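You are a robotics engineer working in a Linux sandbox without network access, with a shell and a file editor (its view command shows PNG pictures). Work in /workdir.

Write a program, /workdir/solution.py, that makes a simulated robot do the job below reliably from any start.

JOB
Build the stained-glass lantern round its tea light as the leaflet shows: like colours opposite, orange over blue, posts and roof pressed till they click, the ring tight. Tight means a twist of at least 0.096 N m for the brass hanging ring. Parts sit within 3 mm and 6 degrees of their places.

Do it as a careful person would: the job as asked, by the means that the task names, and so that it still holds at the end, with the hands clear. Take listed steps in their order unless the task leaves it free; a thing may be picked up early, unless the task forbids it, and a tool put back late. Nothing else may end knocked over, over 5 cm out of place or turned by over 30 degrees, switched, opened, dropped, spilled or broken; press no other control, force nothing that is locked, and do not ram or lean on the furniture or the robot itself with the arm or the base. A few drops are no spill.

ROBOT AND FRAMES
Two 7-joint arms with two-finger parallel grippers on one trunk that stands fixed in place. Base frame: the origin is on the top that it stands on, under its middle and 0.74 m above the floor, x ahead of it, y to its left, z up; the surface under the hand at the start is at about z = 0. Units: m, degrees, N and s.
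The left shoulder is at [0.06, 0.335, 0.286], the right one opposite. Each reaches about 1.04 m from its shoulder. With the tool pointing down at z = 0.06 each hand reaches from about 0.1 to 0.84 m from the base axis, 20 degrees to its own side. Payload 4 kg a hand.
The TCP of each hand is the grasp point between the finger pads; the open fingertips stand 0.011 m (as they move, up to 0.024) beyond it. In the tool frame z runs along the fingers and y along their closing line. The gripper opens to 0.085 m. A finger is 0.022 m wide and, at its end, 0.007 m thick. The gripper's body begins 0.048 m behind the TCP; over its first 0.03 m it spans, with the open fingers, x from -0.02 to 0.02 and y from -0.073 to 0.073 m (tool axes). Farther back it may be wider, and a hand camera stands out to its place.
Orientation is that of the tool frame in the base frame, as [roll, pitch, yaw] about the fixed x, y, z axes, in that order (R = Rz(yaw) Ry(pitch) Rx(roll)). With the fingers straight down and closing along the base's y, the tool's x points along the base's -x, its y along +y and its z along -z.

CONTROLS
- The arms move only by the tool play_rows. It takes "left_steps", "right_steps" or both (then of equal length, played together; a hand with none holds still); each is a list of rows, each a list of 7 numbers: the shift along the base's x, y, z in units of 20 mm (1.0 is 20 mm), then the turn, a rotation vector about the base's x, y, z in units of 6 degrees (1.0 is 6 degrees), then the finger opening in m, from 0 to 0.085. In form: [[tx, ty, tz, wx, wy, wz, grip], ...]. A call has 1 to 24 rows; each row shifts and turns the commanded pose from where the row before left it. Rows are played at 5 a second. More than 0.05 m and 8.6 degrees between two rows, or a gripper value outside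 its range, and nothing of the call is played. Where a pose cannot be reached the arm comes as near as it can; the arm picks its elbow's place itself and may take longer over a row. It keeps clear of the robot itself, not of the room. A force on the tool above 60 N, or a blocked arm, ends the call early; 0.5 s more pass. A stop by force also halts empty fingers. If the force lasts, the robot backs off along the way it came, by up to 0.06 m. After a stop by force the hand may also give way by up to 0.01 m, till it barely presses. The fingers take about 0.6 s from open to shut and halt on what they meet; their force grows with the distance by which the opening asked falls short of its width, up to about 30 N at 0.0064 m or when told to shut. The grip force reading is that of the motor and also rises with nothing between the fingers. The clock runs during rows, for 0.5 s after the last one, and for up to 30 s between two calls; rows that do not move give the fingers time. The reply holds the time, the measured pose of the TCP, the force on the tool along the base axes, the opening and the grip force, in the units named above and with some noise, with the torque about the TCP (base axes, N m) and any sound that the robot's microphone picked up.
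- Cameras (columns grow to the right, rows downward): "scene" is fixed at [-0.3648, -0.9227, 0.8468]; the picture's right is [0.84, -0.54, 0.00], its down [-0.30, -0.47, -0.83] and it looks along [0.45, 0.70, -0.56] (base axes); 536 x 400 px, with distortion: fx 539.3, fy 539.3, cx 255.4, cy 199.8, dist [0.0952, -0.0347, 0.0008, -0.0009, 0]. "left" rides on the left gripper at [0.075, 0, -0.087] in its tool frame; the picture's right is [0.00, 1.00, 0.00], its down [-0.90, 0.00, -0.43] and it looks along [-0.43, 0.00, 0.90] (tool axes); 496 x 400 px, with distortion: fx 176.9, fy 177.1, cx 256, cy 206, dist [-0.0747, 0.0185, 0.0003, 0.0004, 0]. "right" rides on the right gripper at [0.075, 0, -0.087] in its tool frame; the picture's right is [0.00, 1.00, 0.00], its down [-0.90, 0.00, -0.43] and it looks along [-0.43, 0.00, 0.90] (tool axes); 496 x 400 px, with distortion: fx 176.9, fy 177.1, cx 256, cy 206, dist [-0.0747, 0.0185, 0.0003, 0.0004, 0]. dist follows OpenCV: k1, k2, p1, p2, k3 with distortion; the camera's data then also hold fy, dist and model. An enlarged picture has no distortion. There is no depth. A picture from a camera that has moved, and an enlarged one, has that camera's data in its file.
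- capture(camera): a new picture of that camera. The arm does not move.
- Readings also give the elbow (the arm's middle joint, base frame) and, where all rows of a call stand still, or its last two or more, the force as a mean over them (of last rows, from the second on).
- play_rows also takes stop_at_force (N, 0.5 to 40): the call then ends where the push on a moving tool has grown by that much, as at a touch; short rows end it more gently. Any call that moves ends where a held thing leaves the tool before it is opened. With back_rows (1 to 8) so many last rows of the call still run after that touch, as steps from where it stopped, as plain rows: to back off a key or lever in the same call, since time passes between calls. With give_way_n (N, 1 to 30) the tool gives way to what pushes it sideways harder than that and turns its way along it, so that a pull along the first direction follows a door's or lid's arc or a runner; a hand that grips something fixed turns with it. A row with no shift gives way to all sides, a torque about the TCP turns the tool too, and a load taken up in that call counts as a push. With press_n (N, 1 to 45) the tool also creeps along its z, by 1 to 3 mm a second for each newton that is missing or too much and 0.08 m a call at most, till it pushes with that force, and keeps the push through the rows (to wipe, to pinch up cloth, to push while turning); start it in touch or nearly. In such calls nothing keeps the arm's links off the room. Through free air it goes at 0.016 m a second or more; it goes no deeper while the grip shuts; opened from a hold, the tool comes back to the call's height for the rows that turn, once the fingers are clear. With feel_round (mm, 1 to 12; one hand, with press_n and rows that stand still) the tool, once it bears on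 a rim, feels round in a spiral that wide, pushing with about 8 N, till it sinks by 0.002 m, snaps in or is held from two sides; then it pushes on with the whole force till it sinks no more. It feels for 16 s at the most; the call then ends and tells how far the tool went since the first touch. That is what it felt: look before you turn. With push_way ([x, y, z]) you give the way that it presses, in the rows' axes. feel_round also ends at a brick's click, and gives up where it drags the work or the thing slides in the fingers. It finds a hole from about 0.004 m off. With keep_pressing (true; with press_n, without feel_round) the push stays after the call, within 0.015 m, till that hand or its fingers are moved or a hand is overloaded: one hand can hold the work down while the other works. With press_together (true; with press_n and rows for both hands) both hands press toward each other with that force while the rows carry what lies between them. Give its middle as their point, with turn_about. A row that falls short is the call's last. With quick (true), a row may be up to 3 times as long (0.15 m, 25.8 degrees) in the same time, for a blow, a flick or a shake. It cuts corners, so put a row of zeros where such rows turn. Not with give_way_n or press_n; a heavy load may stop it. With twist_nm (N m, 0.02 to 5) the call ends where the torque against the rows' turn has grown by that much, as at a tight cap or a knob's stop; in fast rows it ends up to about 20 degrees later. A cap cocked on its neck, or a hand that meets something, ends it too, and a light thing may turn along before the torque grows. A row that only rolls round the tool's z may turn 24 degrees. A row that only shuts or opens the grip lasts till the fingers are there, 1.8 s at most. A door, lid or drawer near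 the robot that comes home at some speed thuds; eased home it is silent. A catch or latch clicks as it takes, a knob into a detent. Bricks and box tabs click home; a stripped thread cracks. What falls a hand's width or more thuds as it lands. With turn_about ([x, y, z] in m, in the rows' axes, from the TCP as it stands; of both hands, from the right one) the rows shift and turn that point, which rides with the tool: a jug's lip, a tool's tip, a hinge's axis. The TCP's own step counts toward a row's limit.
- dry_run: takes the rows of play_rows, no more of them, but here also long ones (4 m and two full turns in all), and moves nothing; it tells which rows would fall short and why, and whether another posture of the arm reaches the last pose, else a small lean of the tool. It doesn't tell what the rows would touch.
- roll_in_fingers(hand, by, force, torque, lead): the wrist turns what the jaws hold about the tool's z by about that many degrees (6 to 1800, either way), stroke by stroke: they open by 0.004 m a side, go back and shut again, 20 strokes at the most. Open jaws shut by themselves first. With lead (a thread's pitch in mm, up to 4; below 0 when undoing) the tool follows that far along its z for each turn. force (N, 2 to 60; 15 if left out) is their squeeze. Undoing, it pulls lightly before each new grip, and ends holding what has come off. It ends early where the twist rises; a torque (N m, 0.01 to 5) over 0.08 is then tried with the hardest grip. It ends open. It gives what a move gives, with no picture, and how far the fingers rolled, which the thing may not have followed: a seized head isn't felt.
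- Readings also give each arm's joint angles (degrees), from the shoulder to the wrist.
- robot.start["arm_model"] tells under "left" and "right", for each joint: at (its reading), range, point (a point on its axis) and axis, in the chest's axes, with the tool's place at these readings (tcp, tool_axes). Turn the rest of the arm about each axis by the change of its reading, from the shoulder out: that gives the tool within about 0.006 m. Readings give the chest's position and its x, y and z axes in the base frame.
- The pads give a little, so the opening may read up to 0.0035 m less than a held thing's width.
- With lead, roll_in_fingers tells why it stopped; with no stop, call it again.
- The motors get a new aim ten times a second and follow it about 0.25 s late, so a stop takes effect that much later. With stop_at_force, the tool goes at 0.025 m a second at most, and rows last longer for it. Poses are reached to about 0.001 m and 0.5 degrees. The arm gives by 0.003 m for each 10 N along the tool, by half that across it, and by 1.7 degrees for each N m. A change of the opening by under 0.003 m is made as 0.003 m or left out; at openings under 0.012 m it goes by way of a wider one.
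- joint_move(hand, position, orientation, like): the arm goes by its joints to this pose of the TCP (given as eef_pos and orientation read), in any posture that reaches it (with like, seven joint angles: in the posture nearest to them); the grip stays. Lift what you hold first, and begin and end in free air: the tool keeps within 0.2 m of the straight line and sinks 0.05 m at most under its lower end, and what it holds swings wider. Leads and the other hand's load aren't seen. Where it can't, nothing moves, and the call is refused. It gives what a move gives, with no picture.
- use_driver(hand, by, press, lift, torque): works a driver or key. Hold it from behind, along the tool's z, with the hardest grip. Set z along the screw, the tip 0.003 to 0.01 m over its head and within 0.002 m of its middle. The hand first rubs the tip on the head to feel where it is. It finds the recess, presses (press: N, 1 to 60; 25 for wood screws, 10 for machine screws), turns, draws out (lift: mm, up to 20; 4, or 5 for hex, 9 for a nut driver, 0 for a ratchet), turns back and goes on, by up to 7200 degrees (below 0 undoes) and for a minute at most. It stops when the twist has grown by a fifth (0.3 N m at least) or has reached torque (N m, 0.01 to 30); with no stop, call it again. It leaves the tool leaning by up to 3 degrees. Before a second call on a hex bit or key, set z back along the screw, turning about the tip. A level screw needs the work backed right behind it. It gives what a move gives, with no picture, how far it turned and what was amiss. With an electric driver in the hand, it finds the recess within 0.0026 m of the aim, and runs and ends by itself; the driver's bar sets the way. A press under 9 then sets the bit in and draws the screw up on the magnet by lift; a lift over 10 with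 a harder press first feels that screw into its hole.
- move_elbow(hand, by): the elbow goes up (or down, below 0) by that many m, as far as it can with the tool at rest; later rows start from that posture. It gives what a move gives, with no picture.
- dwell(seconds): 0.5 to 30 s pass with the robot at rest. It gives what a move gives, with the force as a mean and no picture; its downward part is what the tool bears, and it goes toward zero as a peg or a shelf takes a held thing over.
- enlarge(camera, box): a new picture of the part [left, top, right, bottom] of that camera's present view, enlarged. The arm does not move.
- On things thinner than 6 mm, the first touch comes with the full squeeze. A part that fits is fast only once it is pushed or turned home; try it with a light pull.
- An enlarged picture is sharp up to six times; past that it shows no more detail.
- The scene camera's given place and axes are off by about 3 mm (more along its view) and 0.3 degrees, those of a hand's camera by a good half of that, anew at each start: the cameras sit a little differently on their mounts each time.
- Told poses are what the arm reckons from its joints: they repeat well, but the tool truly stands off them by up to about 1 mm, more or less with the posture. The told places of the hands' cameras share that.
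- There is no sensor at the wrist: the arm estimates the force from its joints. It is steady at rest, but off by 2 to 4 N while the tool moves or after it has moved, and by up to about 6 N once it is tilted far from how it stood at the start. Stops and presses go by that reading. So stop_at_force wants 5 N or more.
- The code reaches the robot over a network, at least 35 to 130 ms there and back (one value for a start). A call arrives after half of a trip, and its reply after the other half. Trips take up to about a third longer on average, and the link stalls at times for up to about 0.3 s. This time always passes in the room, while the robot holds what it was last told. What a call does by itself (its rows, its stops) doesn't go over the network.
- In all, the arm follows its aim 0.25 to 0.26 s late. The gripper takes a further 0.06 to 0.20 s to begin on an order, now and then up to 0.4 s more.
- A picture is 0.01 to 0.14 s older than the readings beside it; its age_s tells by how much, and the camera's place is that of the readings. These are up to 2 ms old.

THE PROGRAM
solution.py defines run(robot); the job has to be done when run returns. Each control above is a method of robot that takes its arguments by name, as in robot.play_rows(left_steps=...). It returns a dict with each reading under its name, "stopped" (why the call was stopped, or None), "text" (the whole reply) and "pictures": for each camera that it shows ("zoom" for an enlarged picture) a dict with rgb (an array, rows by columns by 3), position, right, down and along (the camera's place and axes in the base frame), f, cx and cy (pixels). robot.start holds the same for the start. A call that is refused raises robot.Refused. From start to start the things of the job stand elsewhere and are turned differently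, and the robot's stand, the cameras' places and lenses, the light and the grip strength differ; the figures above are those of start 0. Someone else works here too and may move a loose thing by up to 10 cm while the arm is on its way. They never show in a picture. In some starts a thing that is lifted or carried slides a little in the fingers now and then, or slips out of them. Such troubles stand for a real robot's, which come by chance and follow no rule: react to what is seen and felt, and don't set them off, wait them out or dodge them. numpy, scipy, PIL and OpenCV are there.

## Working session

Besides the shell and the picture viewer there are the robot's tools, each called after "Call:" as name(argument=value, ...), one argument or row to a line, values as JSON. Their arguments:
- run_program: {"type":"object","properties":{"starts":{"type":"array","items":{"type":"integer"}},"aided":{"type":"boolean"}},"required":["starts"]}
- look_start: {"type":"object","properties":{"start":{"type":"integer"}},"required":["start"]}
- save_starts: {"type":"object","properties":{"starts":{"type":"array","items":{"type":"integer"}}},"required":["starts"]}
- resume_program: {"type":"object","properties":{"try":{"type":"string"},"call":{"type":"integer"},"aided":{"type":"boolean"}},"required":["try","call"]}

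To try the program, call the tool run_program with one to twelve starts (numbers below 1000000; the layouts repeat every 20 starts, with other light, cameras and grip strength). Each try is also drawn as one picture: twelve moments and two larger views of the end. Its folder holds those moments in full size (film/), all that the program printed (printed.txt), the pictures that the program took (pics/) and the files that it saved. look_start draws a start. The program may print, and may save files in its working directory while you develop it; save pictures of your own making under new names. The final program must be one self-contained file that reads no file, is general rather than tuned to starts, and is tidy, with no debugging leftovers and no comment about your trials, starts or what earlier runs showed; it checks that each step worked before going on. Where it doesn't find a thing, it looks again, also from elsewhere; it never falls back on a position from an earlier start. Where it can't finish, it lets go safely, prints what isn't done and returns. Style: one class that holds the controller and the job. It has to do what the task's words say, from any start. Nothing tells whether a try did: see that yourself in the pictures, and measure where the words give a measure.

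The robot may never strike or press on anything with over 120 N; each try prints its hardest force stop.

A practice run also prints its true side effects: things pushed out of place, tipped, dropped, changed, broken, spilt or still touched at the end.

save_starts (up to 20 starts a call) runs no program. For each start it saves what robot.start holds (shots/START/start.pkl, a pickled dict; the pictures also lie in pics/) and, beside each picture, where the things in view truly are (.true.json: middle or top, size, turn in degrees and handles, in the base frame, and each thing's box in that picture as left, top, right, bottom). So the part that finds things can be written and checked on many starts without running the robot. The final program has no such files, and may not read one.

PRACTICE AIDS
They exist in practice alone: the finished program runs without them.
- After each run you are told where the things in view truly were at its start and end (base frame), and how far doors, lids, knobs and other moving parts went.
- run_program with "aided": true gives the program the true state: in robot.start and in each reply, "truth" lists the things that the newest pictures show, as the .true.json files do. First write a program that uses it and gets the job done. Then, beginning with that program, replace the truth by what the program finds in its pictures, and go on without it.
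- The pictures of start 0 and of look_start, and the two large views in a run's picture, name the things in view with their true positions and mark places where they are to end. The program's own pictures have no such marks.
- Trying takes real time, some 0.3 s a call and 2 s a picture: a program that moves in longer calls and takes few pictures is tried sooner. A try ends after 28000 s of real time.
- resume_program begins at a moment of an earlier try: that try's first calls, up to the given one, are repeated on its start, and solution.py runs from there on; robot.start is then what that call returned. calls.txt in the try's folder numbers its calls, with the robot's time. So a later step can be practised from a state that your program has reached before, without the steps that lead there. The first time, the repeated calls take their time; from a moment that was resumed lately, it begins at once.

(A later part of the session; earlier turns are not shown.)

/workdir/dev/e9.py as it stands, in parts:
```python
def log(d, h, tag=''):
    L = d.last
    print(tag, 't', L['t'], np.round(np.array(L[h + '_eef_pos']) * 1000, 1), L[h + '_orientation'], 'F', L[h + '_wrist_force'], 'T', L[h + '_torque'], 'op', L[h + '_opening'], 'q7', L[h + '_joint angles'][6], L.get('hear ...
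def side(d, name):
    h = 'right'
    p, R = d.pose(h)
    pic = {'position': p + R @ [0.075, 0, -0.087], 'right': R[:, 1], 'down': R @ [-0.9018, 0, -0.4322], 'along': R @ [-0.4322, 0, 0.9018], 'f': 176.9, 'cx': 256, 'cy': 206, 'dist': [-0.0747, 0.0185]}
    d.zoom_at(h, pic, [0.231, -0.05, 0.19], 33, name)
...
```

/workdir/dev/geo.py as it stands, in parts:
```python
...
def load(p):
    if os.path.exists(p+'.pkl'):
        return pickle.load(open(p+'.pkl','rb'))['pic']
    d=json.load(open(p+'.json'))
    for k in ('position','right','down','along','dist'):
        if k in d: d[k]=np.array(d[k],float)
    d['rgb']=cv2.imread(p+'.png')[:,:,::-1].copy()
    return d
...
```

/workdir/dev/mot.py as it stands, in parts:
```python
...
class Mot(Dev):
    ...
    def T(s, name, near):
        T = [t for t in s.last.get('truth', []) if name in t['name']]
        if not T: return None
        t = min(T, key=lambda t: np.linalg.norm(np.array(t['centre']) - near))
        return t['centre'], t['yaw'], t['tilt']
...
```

View /tmp/a.png

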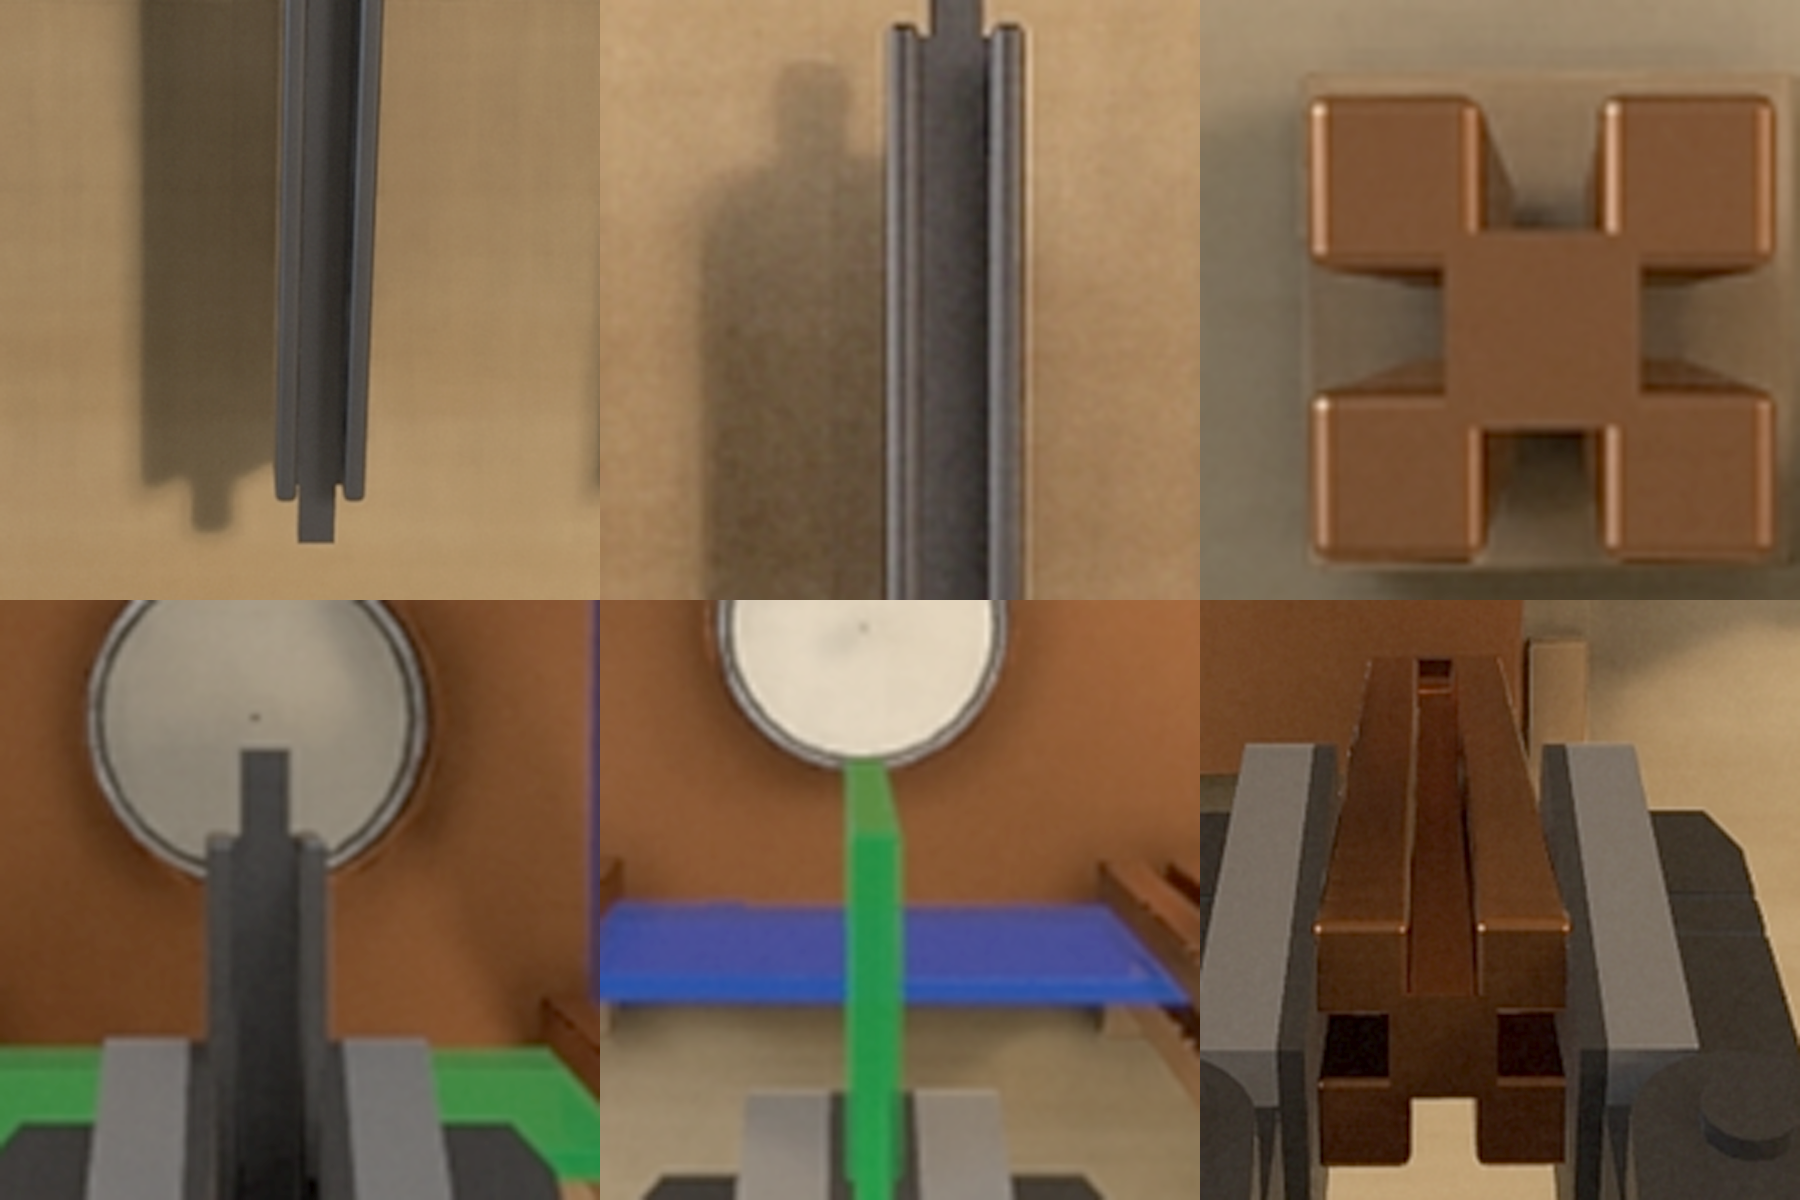

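```bash
mkdir -p /workdir/src; cd /workdir; cat > src/vis.py <<'E'
import cv2
import numpy as np
from scipy.spatial.transform import Rotation

MM = 0.001
UP = np.array([0.0, 0.0, 1.0])
ALONG, ACROSS, HEIGHT, ROLL, TILT, YAW = range(6)


# ---------------------------------------------------------------- geometry

def spin(axis, degrees):
    return Rotation.from_euler(axis, degrees, degrees=True).as_matrix()


def heading(axes):
    return np.degrees(np.arctan2(axes[1, 0], axes[0, 0]))


def wrap(degrees, period):
    return (degrees + period / 2) % period - period / 2


def lines(*ends):
    """Straight edges, given by their ends in mm, as an array of short pieces in m."""
    pieces = []
    for a, b in np.array(ends, float) * MM:
        n = int(np.clip(np.linalg.norm(b - a) / (2 * MM), 3, 10))
        stops = a + np.linspace(0.12, 0.88, n + 1)[:, None] * (b - a)
        pieces += list(zip(stops[:-1], stops[1:]))
    return np.array(pieces)


def oblong(length, width, z, x=0.0, y=0.0):
    corners = [(x + i * length / 2, y + j * width / 2, z) for i, j in ((1, 1), (-1, 1), (-1, -1), (1, -1))]
    return lines(*zip(corners, corners[1:] + corners[:1]))


def circle(radius, z, start=0, end=360, n=36):
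    a = np.radians(np.linspace(start, end, n + 1))
    stops = np.stack([radius * np.cos(a), radius * np.sin(a), np.full_like(a, z)], 1) * MM
    return np.stack([stops[:-1], stops[1:]], 1)


def mirrored(edges):
    return np.concatenate([edges, edges * [1, -1, 1]])


def repeated(edges, times):
    return np.concatenate([edges @ spin('z', 360 * i / times).T for i in range(times)])


# ---------------------------------------------------------------- pictures

def develop(picture, shift, wood=None):
    """A picture with its camera and the maps that the searches work on."""
    rgb = picture['rgb'].astype(np.float32)
    log = np.log(cv2.GaussianBlur(rgb, (0, 0), 0.8) + 8)
    tint = np.dstack([log[..., 0] - log[..., 1], log[..., 2] - log[..., 1], log.mean(2)])
    if wood is None:
        wood = np.median(tint[:len(tint) * 2 // 3].reshape(-1, 3), 0)
    grey = rgb.mean(2)
    planes = np.dstack([grey, rgb[..., 0] - rgb[..., 1], rgb[..., 2] - rgb[..., 1]])
    planes = cv2.GaussianBlur(planes, (0, 0), 0.8)
    level = cv2.GaussianBlur(grey, (0, 0), 5) + 15
    gu, gv = (cv2.Sobel(planes, cv2.CV_32F, *d) / (8 * level[..., None]) for d in ((1, 0), (0, 1)))
    return {'eye': np.array(picture['position']) + shift,
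            'axes': np.array([picture[k] for k in ('right', 'down', 'along')]),
            'f': picture['f'], 'centre': np.array([picture['cx'], picture['cy']]),
            'wood': wood, 'tint': tint - wood, 'planes': planes,
            'edges': np.dstack([(gu * gu).sum(2), (gu * gv).sum(2), (gv * gv).sum(2)])}


def project(view, points):
    local = (points - view['eye']) @ view['axes'].T
    return view['centre'] + view['f'] * local[..., :2] / local[..., 2:]


def on_level(view, pixels, z):
    flat = (np.asarray(pixels, float) - view['centre']) / view['f']
    rays = flat @ view['axes'][:2] + view['axes'][2]
    return view['eye'] + rays * (z - view['eye'][2]) / rays[..., 2:]


def sample(image, pixels):
    """The image at the nearest pixels; zero outside it."""
    u, v = np.rint(pixels[..., 0]).astype(int), np.rint(pixels[..., 1]).astype(int)
    inside = (u >= 0) & (u < image.shape[1]) & (v >= 0) & (v < image.shape[0])
    return image[v * inside, u * inside] * inside[..., None]


def support(view, pixels, normals):
    """From -1 to 1: how clearly the picture has an edge at these pixels that faces these ways."""
    s = sample(view['edges'], pixels)
    nu, nv = normals[..., 0], normals[..., 1]
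    across = np.maximum(s[..., 0] * nu * nu + 2 * s[..., 1] * nu * nv + s[..., 2] * nv * nv, 0)
    a, b = np.sqrt(across), np.sqrt(np.maximum(s[..., 0] + s[..., 2] - across, 0))
    return (a - b) / (a + b + 0.03)


def moved(pose, change):
    """The pose (origin, axes) shifted and turned in its own frame; m and degrees."""
    origin, axes = pose
    return origin + axes @ change[:3], axes @ Rotation.from_rotvec(np.radians(change[3:])).as_matrix()


def outline(view, edges, pose):
    """Middles, normals and half pieces of a model's edges in the picture."""
    ends = project(view, pose[0] + edges @ pose[1].T)
    half = (ends[:, 1] - ends[:, 0]) / 2
    normals = half[:, ::-1] * [1, -1] / (np.linalg.norm(half, axis=1, keepdims=True) + 1e-9)
    return ends.mean(1), normals, half


def rates(view, edges, pose, ways):
    """How the middles of the edges move in the picture with each way that the pose may change."""
    here = outline(view, edges, pose)[0]
    return np.stack([(outline(view, edges, moved(pose, np.eye(6)[w] * 1e-4))[0] - here) / 1e-4 for w in ways], -1)


def search(view, edges, pose, spans):
    """The pose within the spans at which the picture best supports the edges."""
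    ways = list(spans)
    speed = dict(zip(ways, np.linalg.norm(rates(view, edges, pose, ways), axis=1).max(0)))
    grids = {w: np.linspace(-spans[w], spans[w], 2 * int(np.ceil(spans[w] * speed[w] / 1.6)) + 1) for w in ways}
    slides = [w for w in ways if w < ROLL]
    shifts = np.stack(np.meshgrid(*(grids[w] for w in slides)), -1).reshape(-1, len(slides))
    reach = ((shifts / [spans[w] for w in slides]) ** 2).sum(1)
    turning = max((w for w in ways if w >= ROLL), default=None)
    best = (-np.inf, pose)
    for angle in grids.get(turning, [0.0]):
        turned = pose if turning is None else moved(pose, np.eye(6)[turning] * angle)
        middles, normals, _ = outline(view, edges, turned)
        pixels = middles + np.einsum('nkw,gw->gnk', rates(view, edges, turned, slides), shifts)
        score = support(view, pixels, normals).mean(1) - 0.02 * reach
        if score.max() > best[0]:
            change = np.zeros(6)
            change[slides] = shifts[score.argmax()]
            best = (score.max(), moved(turned, change))
    return best[1]


def settle(view, edges, pose, spans):
    """Draws the edges onto the picture's to a fraction of a pixel; the pose and its support."""
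    ways = list(spans)
    steps = np.arange(-3.5, 3.6, 0.5)
    done = np.zeros(len(ways))
    stiffness = np.diag([(0.5 / spans[w]) ** 2 for w in ways])
    for width in (2.0, 1.5, 1.2, 1.2):
        middles, normals, half = outline(view, edges, pose)
        grid = middles[:, None] + steps[:, None] * normals[:, None]
        profile = sum(cv2.remap(view['planes'], (grid + t * half[:, None]).astype(np.float32), None,
                                cv2.INTER_LINEAR, borderMode=cv2.BORDER_REPLICATE) for t in (-0.7, 0, 0.7))
        slope = np.linalg.norm(profile[:, 2:] - profile[:, :-2], axis=2)
        peak = np.clip((slope * np.exp(-(steps[1:-1] / width) ** 2 / 4)).argmax(1), 1, slope.shape[1] - 2)
        a, b, c = (slope[np.arange(len(peak)), peak + i] for i in (-1, 0, 1))
        miss = steps[1:-1][peak] + 0.5 * np.clip((c - a) / np.maximum(2 * (2 * b - a - c), 1e-6), -2, 2)
        trust = np.maximum(support(view, middles + miss[:, None] * normals, normals), 0) ** 2
        gain = np.einsum('nkw,nk->nw', rates(view, edges, pose, ways), normals)
        step = np.zeros(len(ways))
        for _ in range(4):
            weight = trust / (1 + ((miss - gain @ step) / (0.5 * width)) ** 2)
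            step = np.linalg.solve(gain.T @ (gain * weight[:, None]) + stiffness,
                                   gain.T @ (weight * miss) - stiffness @ done)
        done += step
        change = np.zeros(6)
        change[ways] = step
        pose = moved(pose, change)
    return pose, support(view, *outline(view, edges, pose)[:2]).mean()


def fit(view, edges, pose, spans):
    return settle(view, edges, search(view, edges, pose, spans), spans)
E
cat > dev/vt.py <<'E'
import sys, pickle; sys.path.insert(0,'/workdir/src'); sys.path.insert(0,'/workdir/dev')
from vis import *
np.set_printoptions(precision=2,suppress=True,linewidth=220)
def V(path, shift=np.zeros(3), wood=None):
    d=pickle.load(open(path+'.pkl','rb')); v=develop(d['pic'],shift,wood); v['rgb']=d['pic']['rgb']; v['read']=d['read']; return v
def tool(v,h): return np.array(v['read'][h+'_eef_pos']), Rotation.from_euler('xyz',v['read'][h+'_orientation'],degrees=True).as_matrix()
def draw(v, items, s=3, pad=14, size=None, txt=''):
    E=[project(v,p[0]+e@p[1].T) for e,p in items]
    A=np.concatenate(E).reshape(-1,2); lo=np.maximum(A.min(0)-pad,0).astype(int); hi=np.minimum(A.max(0)+pad,[495,393]).astype(int)
    im=v['rgb'][lo[1]:hi[1],lo[0]:hi[0],::-1]
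    if size: s=min(size[0]/im.shape[1],size[1]/im.shape[0])
    im=cv2.resize((255*(im/255.)**0.75).astype(np.uint8),None,fx=s,fy=s,interpolation=cv2.INTER_CUBIC)
    for k,e in enumerate(E):
        for a,b in (e-lo+0.5)*s-0.5:
            m=(a+b)/2; a=m+(a-m)*.5; b=m+(b-m)*.5
            cv2.line(im,tuple((a*16).astype(int)),tuple((b*16).astype(int)),[(255,255,0),(255,0,255),(0,255,255)][k%3],1,cv2.LINE_AA,4)
    cv2.putText(im,txt,(2,12),0,0.4,(255,255,255),1)
    if size:
        o=np.zeros((size[1],size[0],3),np.uint8); o[:im.shape[0],:im.shape[1]]=im[:size[1],:size[0]]; im=o
    return im
def tile(ims,cols,out='/tmp/a.png'):
    H=max(i.shape[0] for i in ims);W=max(i.shape[1] for i in ims); R=-(-len(ims)//cols)
    s=np.zeros((H*R,W*cols,3),np.uint8)
    for k,i in enumerate(ims): s[k//cols*H:k//cols*H+i.shape[0],k%cols*W:k%cols*W+i.shape[1]]=i
    cv2.imwrite(out,s)
E
cat > /tmp/t1.py <<'E'
import sys; sys.path.insert(0,'/workdir/dev')
from vt import *
import time
def pads(w):
    y=w/2
    return mirrored(lines(((-6,y,24),(7,y,24)),((11,y+7.5,15),(11,y+7.5,21)),((10.2,y+1,22.6),(10.2,y+7,22.6)),((11,y+7.5,15),(11,y+7.5,-8)), ((11,y+1.9,19),(11,y+1.9,-10)),((11,y+2,-13.5),(11,y+7.5,-13.5))))
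ims=[]
for s in range(101,107):
  for h in ('left','right'):
    v=V(f'runs/010_start{s}/tips_{h}'); T=tool(v,h); E=pads(v['read'][h+'_opening']*1000)
    t=time.time(); p,q=fit(v,E,T,{ALONG:4*MM,ACROSS:4*MM,HEIGHT:3*MM})
    print(s,h,v['read'][h+'_opening'],T[1].T@(p[0]-T[0])*1000,round(q,2),round(time.time()-t,2))
    ims.append(draw(v,[(E,p)],size=(950,450)))
tile(ims[:6],2)
E
python3 /tmp/t1.py
```

```text
101 left 0.03 [-1.62  0.35  0.52] 0.42 0.49
101 right 0.0295 [-3.36 -2.04  1.2 ] 0.4 0.27
102 left 0.0299 [-0.74 -0.28  0.2 ] 0.41 0.26
102 right 0.0296 [-2.65  1.04  0.7 ] 0.43 0.26
103 left 0.0294 [-1.51 -0.29 -1.65] 0.41 0.27
103 right 0.0301 [-1.59 -0.19 -0.9 ] 0.43 0.26
104 left 0.03 [-3.4   0.96  3.43] 0.42 0.33
104 right 0.0297 [-1.94 -0.12  3.76] 0.44 0.26
105 left 0.0296 [-2.11 -0.21  2.93] 0.45 0.26
105 right 0.03 [-3.36  1.3   2.52] 0.46 0.26
106 left 0.0299 [-2.5  -1.97  1.49] 0.45 0.26
106 right 0.0299 [-3.01 -0.75  1.28] 0.44 0.26
```

View /tmp/a.png

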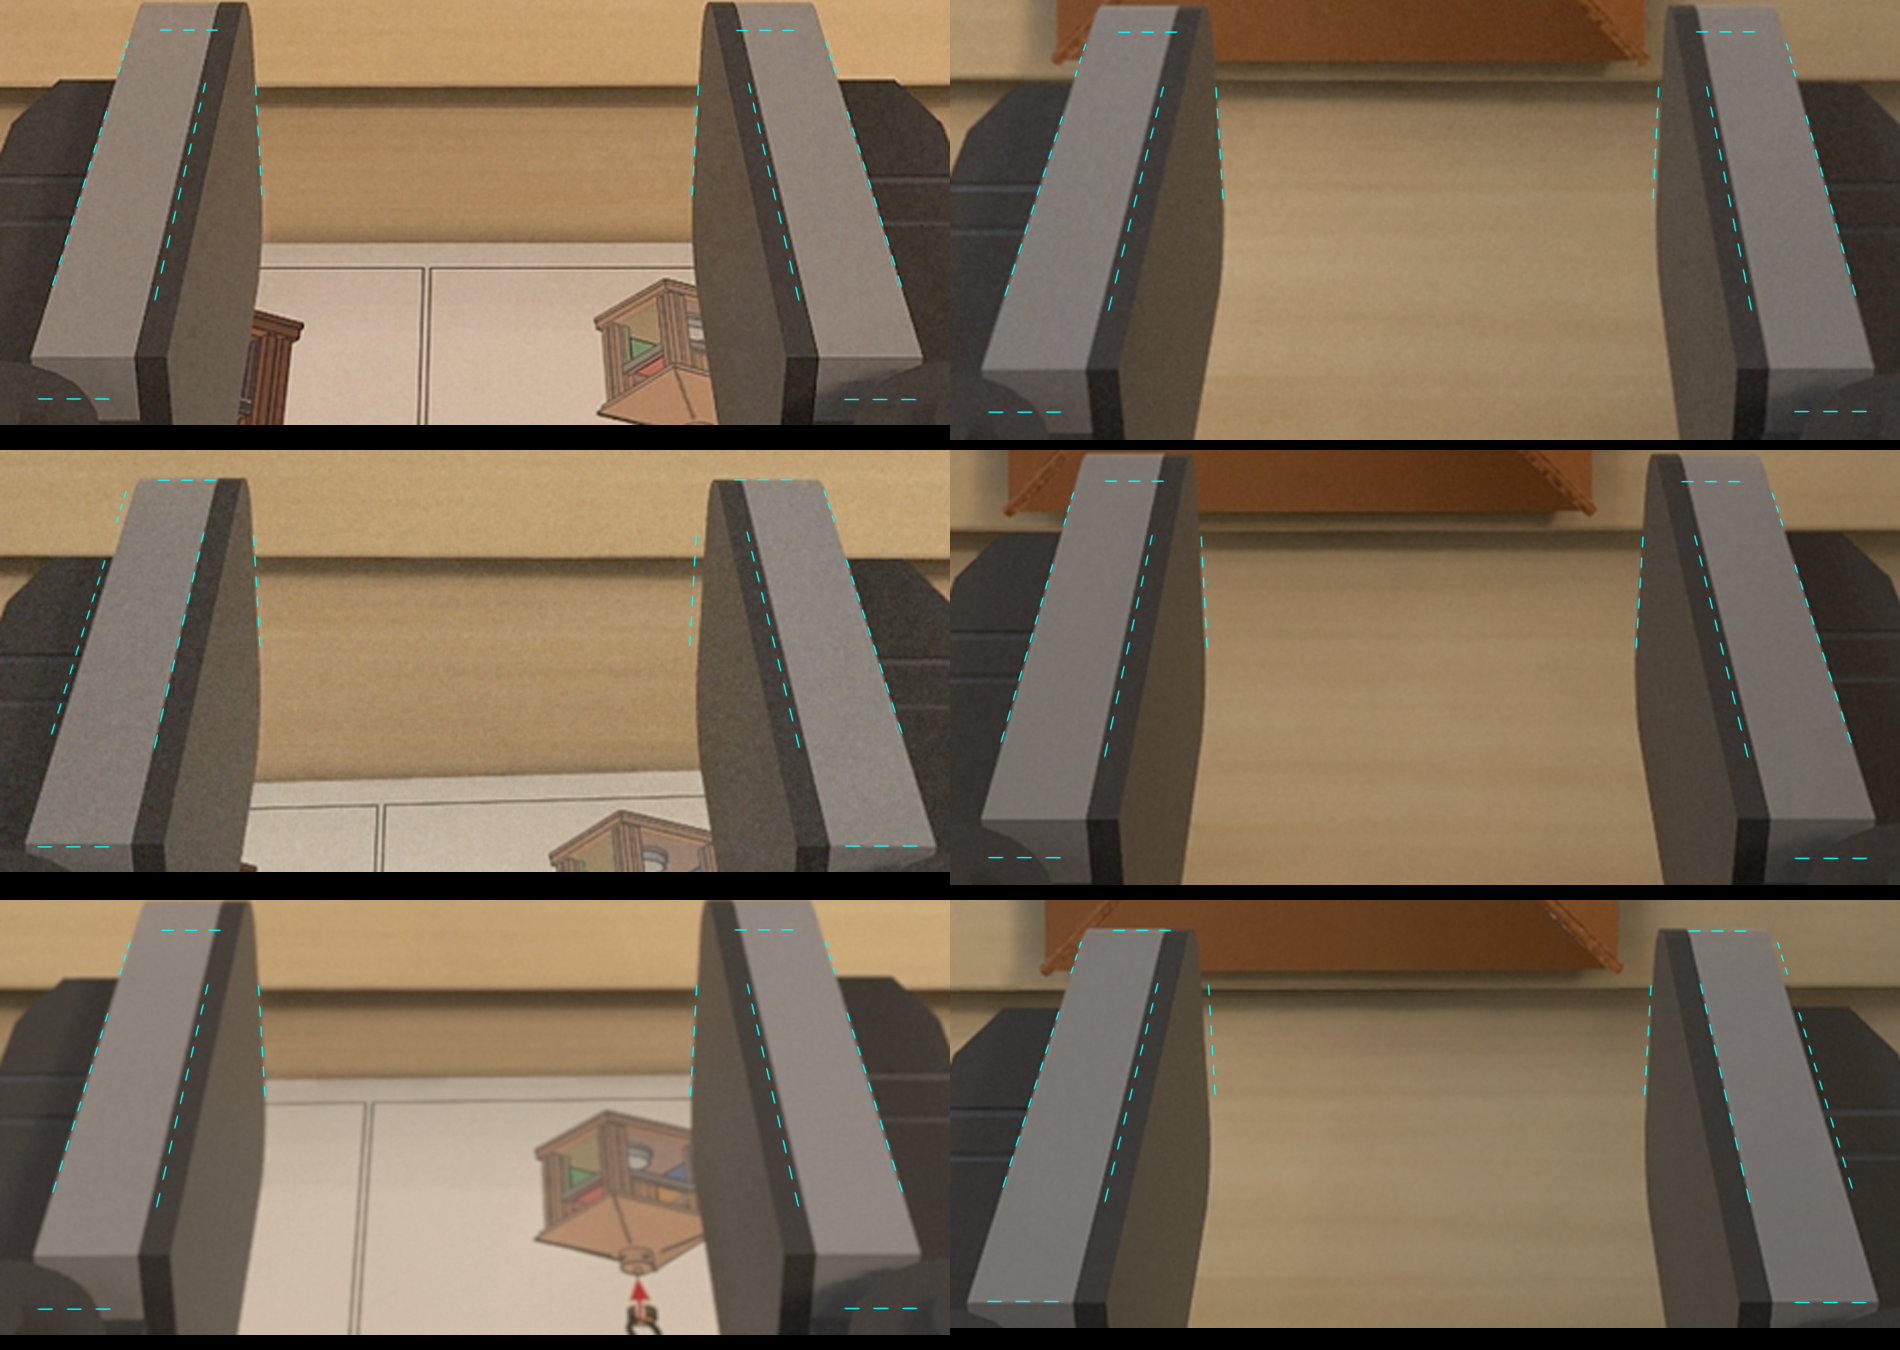

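```bash
cd /workdir; cat >> dev/vt.py <<'E'
def misses(view, edges, pose, width=2.0):
    steps=np.arange(-4.5,4.6,0.25)
    middles, normals, half = outline(view, edges, pose)
    grid = middles[:, None] + steps[:, None] * normals[:, None]
    profile = sum(cv2.remap(view['planes'], (grid + t * half[:, None]).astype(np.float32), None, cv2.INTER_CUBIC, borderMode=cv2.BORDER_REPLICATE) for t in (-0.7, 0, 0.7))
    slope = np.linalg.norm(profile[:, 2:] - profile[:, :-2], axis=2)
    peak=(slope*np.exp(-(steps[1:-1]/width)**2/4)).argmax(1); m=steps[1:-1][peak]
    return m, normals, support(view,middles+m[:,None]*normals,normals)
def dims(model, x0, cases, spans, it=5):
    """model(x, case)->edges; refine the dimensions x (mm) over cases [(view,pose,extra)]"""
    x=np.array(x0,float); poses=[c[1] for c in cases]
    for k in range(it):
        A=[];b=[];Q=[]
        for i,c in enumerate(cases):
            v=c[0]; E=model(x,c); poses[i],q=(fit if k<2 else settle)(v,E,c[1] if k<2 else poses[i],spans); Q.append(q)
            m,n,s=misses(v,E,poses[i]); w=np.maximum(s,0)/np.sqrt(1+m**2)
            mid=outline(v,E,poses[i])[0]
            J=np.stack([((outline(v,model(x+1e-3*e,c),poses[i])[0]-mid)*n).sum(1)/1e-3 for e in np.eye(len(x))],1)*w[:,None]
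            G=np.einsum('nkw,nk->nw',rates(v,E,poses[i],list(spans)),n)*w[:,None]
            P=np.eye(len(m))-G@np.linalg.pinv(G); A.append(P@J); b.append(P@(m*w))
        A=np.vstack(A);b=np.concatenate(b); x=x+np.linalg.solve(A.T@A+np.eye(len(x))*3,A.T@b)
    print('dims',x,'q',np.round(Q,2)); return x,poses
E
cat > /tmp/t1.py <<'E'
import sys; sys.path.insert(0,'/workdir/dev')
from vt import *
def pads(x,c):
    y=c[2]/2
    return mirrored(lines(((-6,y+x[0],24),(7,y+x[0],24)),((11,y+x[1],21),(11,y+x[1],-11)),((10.2,y+0.5,x[3]),(10.2,y+6.4,x[3])), ((11,y+x[2],19),(11,y+x[2],-12)),((11,y+1.5,-13.5),(11,y+6.5,-13.5))))
cases=[]
for s in range(101,107):
  for h in ('left','right'):
    v=V(f'runs/010_start{s}/tips_{h}'); cases.append((v,tool(v,h),30.0,h,s))
sp={ALONG:4*MM,ACROSS:4*MM,HEIGHT:4*MM}
x,P=dims(pads,[0.1,6.7,1.6,22.6],cases,sp)
ims=[]
for c,p in zip(cases,P):
    T=c[1]; print(c[3:],c[0]['read'][c[3]+'_opening'],T[1].T@(p[0]-T[0])*1000, T[1].T@(c[0]['eye']-T[0])*1000-[75,0,-87]); ims.append(draw(c[0],[(pads(x,c),p)],size=(950,450)))
print(np.mean([c[1][1].T@(p[0]-c[1][0])*1000 for c,p in zip(cases,P)],0))
tile(ims[:4],2)
E
python3 /tmp/t1.py
```

```text
dims [ 0.17  7.01  1.88 22.39] q [0.78 0.74 0.72 0.76 0.78 0.76 0.75 0.75 0.78 0.77 0.77 0.78]
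('left', 101) 0.03 [-0.12  0.35  1.84] [ 0.13  0.35 -0.01]
('right', 101) 0.0295 [-2.65 -2.03  3.46] [ 0.3  -0.31 -0.15]
('left', 102) 0.0299 [-0.02 -0.08 -0.62] [-0.04 -0.65 -0.14]
('right', 102) 0.0296 [-1.82  1.04  2.55] [-0.12  0.05  0.26]
('left', 103) 0.0294 [-1.05 -0.29  1.65] [-0.22 -0.25 -0.04]
('right', 103) 0.0301 [-0.54 -0.37 -2.11] [ 0.03  0.3  -0.28]
('left', 104) 0.03 [-2.47  1.14  2.26] [-0.16  0.34 -0.14]
('right', 104) 0.0297 [-0.97 -0.11  5.94] [ 0.26  0.3  -0.06]
('left', 105) 0.0296 [-1.85 -0.43  2.65] [-0.2  -0.35 -0.31]
('right', 105) 0.03 [-2.44  1.48  1.42] [-0.51 -0.   -0.31]
('left', 106) 0.0299 [-1.15 -1.94  3.33] [-0.06 -0.36 -0.1 ]
('right', 106) 0.0299 [-1.64 -0.75  3.09] [ 0.13 -0.67 -0.1 ]
[-1.39 -0.17  2.12]
```

View /tmp/a.png

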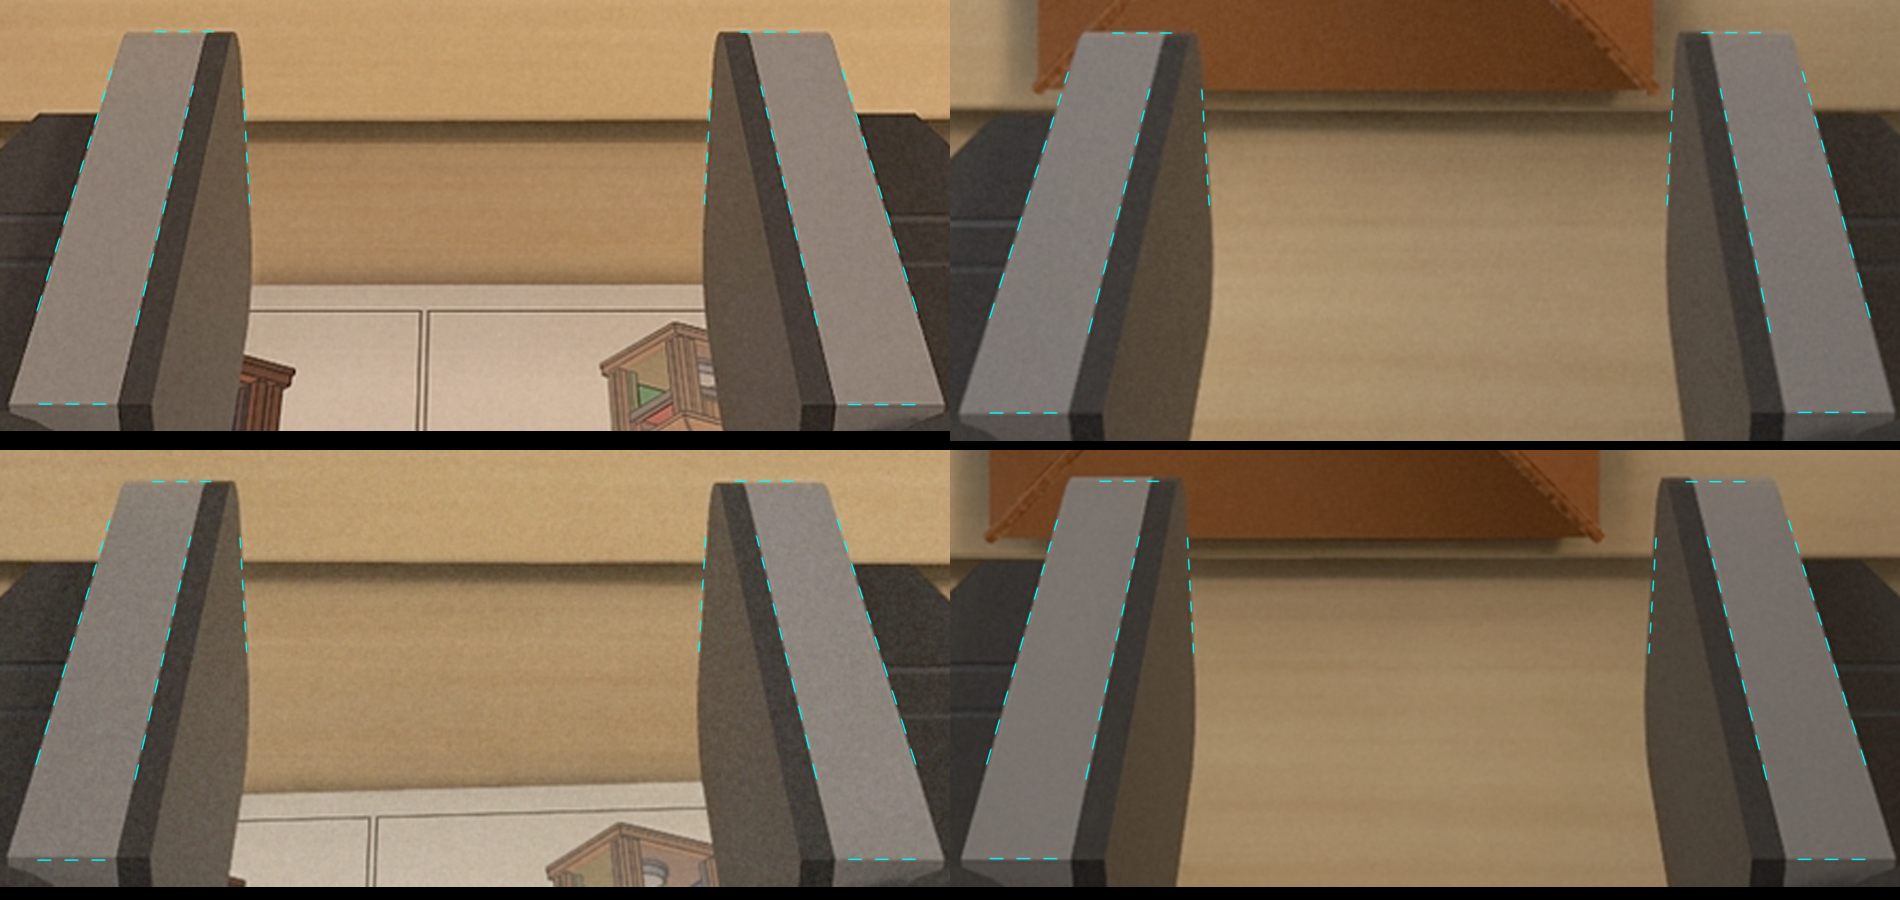

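```bash
cd /workdir; cat > /tmp/t2.py <<'E'
import sys; sys.path.insert(0,'/workdir/dev')
from vt import *
import glob
for h,names in (('left',['tea_look','tea_view','tall0_look','tall0_view','tall1_view','tall2_view','bar3_look','bar0_over']),('right',['post0_look','post0_view','post3_over','short0_look','short0_view','short3_view'])):
    for n in names:
        v=V('runs/007_start0/'+n); T=tool(v,h); print(n, T[1].T@(v['eye']-T[0])*1000-[75,0,-87], (T[1].T@v['axes'][2]-[-.4305,0,.9026])*1000,(T[1].T@v['axes'][0])[[0,2]]*1000)
def pads(x,c):
    y=15
    return mirrored(lines(((-6,y+x[0],24),(7,y+x[0],24)),((11,y+x[1],21),(11,y+x[1],-11)),((10.2,y+0.5,x[3]),(10.2,y+6.4,x[3])), ((11,y+x[2],19),(11,y+x[2],-12)),((11,y+1.5,-13.5),(11,y+6.5,-13.5))))
D={}
for s in range(101,107):
  for h in ('left','right'):
    v=V(f'runs/010_start{s}/tips_{h}'); T=tool(v,h)
    p,q=fit(v,pads([.17,7,1.88,22.4],0),T,{ALONG:4*MM,ACROSS:4*MM,HEIGHT:6*MM}); D[s,h]=T[1].T@(p[0]-T[0])
pickle.dump(D,open('/tmp/D.pkl','wb'))
def base(x,c): return np.concatenate([oblong(x[0],x[0],0),repeated(oblong(x[1],x[1],0,42,42),4)])
def post(x,c): return repeated(mirrored(lines(((x[0],x[1],112),(x[0],x[0],112)),((x[0],x[1],112),(x[2],x[1],112)),((x[2],0,112),(x[2],x[1],112)))),4)
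def pane(x,c): return oblong(x[0],x[1],60)
def bar(x,c): return repeated(mirrored(lines(((0,x[0],10),(32,x[0],10)),((x[1],0,6),(x[1],x[2],6)),((x[3],x[2],6),(x[1],x[2],6)),((x[3],2.1,10),(x[3],3.5,10)))),2)
def tea(x,c): return np.concatenate([circle(x[0],15),circle(x[1],16)])
def ring(x,c): return np.concatenate([repeated(circle(x[0],12,20,160,14),2),repeated(np.concatenate([mirrored(lines(((0,x[1],26),(14,x[1],26)))),lines(((x[2],-1.2,26),(x[2],1.2,26)))]),2)])
def roof(x,c): return np.concatenate([oblong(x[0],x[0],x[1]),circle(13,48,n=20),circle(x[2],56,n=12)])
I=np.eye(3)
for nm,h,model,x0,o,Q,zf in [('base','right',base,[104,9],[.231,-.05,.029],I,1),('post2','right',post,[8,2.1,3.3],[.217,-.425,.017],I,0),('post','right',post,[8,2.1,3.3],[.273,-.365,.017],I,0),('blue','left',pane,[76,3],[.213,.11,.015],I,0),('green','left',pane,[76,3],[.213,.2,.015],I,0),
   ('bar','left',bar,[3.6,38,1.5,33],[.213,.285,.023],I,0),('tea','left',tea,[17.5,19],[.32,.2,.015],I,0),('ring','left',ring,[10.5,2,14.5],[.32,.28,.015],spin('z',90),0),('roof','right',roof,[114,6,3],[.324,-.24,.015],I,0)]:
    cases=[]
    for s in range(101,107):
        v=V(f'runs/010_start{s}/{nm}'); T=tool(v,h); v['eye']=v['eye']-T[1]@(D[s,h]-np.array([-1.39,0,2.12])*MM); cases.append((v,(np.array(o),Q)))
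    sp={ALONG:3*MM,ACROSS:3*MM,YAW:3}
    if zf: sp[HEIGHT]=4*MM
    print(nm); x,P=dims(model,x0,cases,sp,4)
    print(np.array([np.r_[(p[0]-o)*1000,heading(p[1]@Q.T)] for p in P]).T)
    pickle.dump(draw(cases[0][0],[(model(x,0),P[0])],size=(600,600),txt=nm),open(f'/tmp/im_{nm}.pkl','wb'))
tile([pickle.load(open(f'/tmp/im_{n}.pkl','rb')) for n in ('base','post2','blue','bar','tea','ring','roof','green','post')],3)
E
python3 /tmp/t2.py
```

```text
tea_look [ 0.3  -0.43  0.  ] [-1.5  -0.05 -0.7 ] [-0.75 -0.2 ]
tea_view [-0.4  -0.38 -0.4 ] [-1.11 -0.51 -0.5 ] [-1.48 -0.1 ]
tall0_look [-0.08 -0.25 -0.22] [-0.83 -0.93 -0.32] [-0.39  0.76]
tall0_view [ 0.47 -0.32 -0.11] [ 0.03 -1.71 -0.01] [-0.85  1.58]
tall1_view [ 0.1  -0.32  0.13] [ 0.99 -1.32  0.45] [-1.34  0.72]
tall2_view [-0.45 -0.32  0.  ] [-0.22  0.43 -0.2 ] [-0.05 -0.48]
bar3_look [ 0.   -0.23 -0.11] [-0.29 -0.88 -0.16] [-1.1   0.31]
bar0_over [ 0.14 -0.05 -0.2 ] [ 1.03 -1.68  0.47] [-1.67  1.07]
post0_look [-0.05  0.48 -0.31] [-1.56  0.36 -0.67] [-0.89 -0.86]
post0_view [ 0.05  0.38 -0.26] [-0.78 -0.33 -0.38] [-1.22 -0.29]
post3_over [-0.5   0.2   0.02] [-0.68  0.45 -0.33] [-1.16 -1.  ]
short0_look [-0.14  0.49  0.09] [-1.77 -0.28 -0.79] [0.03 0.33]
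short0_view [ 0.68  0.32 -0.21] [-0.11  0.72 -0.01] [ 0.12 -0.78]
short3_view [-0.36  0.59 -0.23] [-0.8  -0.02 -0.4 ] [-0.26 -0.12]
base
dims [105.95   8.92] q [0.74 0.76 0.78 0.76 0.76 0.77]
[[-0.32 -1.18 -1.3  -1.28 -1.15 -0.67]
 [-0.47 -0.3  -0.28 -0.33  0.26 -0.34]
 [-0.83  0.07 -1.24 -0.41 -1.35 -1.51]
 [-0.15 -0.1   0.07  0.06 -0.07 -0.1 ]]
post2
dims [7.87 2.17 3.31] q [0.71 0.71 0.71 0.69 0.7  0.72]
[[-0.32 -0.4  -0.5   0.09 -0.05  0.46]
 [-0.26 -0.44 -0.16 -0.36  0.49  0.01]
 [ 0.    0.    0.    0.    0.    0.  ]
 [-0.23 -0.08  0.06  0.09 -0.04 -0.19]]
post
dims [7.88 2.17 3.31] q [0.58 0.59 0.6  0.58 0.55 0.58]
[[-0.14 -0.22 -0.29 -0.21 -0.15  0.27]
 [-0.46 -0.42 -0.09 -0.27  0.66 -0.  ]
 [ 0.    0.    0.    0.    0.    0.  ]
 [-0.13  1.04  0.22  0.31 -0.08 -0.42]]
blue
dims [75.85  3.16] q [0.83 0.83 0.79 0.79 0.81 0.82]
[[ 0.29 -0.09 -0.54 -0.29 -0.33 -0.61]
 [-0.17  0.38  0.45 -0.46  0.11  0.47]
 [ 0.    0.    0.    0.    0.    0.  ]
 [ 0.02 -0.16  0.14  0.05  0.04 -0.07]]
green
dims [75.83  3.03] q [0.82 0.81 0.77 0.81 0.79 0.82]
[[ 0.09 -0.03 -0.6  -0.05 -0.02 -0.66]
 [-0.33  0.41  0.25 -0.47 -0.29  0.48]
 [ 0.    0.    0.    0.    0.    0.  ]
 [ 0.14 -0.07  0.13  0.07  0.02 -0.1 ]]
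bar
dims [ 3.64 38.06  1.47 32.69] q [0.76 0.71 0.68 0.71 0.74 0.75]
[[ 0.08  0.04 -0.78 -0.52 -0.11 -0.89]
 [-0.25  0.18  0.24 -0.56  0.27  0.04]
 [ 0.    0.    0.    0.    0.    0.  ]
 [ 0.06 -0.18  0.13  0.1  -0.01 -0.08]]
tea
dims [17.35 17.78] q [0.79 0.77 0.69 0.75 0.73 0.77]
[[ 0.05  0.34 -0.73 -0.01  0.01 -0.41]
 [-0.37  0.83  0.36 -0.46 -0.04  0.48]
 [ 0.    0.    0.    0.    0.    0.  ]
 [ 0.   -1.    1.    1.    1.    2.  ]]
ring
dims [10.41  2.05 14.65] q [0.54 0.51 0.56 0.53 0.57 0.57]
[[ 0.24  0.12 -0.49  0.12  0.29 -0.21]
 [-0.41  0.65  0.12 -0.41  0.01  0.27]
 [ 0.    0.    0.    0.    0.    0.  ]
 [ 0.11 -0.06  0.2  -0.03 -0.08 -0.13]]
roof
dims [112.82   5.41   3.18] q [0.57 0.57 0.61 0.59 0.56 0.63]
[[ 0.32 -0.84  0.27  0.09  0.55  0.72]
 [-0.6  -0.74 -0.51 -0.31  0.53  0.13]
 [ 0.    0.    0.    0.    0.    0.  ]
 [-0.16 -0.09  0.11  0.05 -0.05 -0.09]]
```

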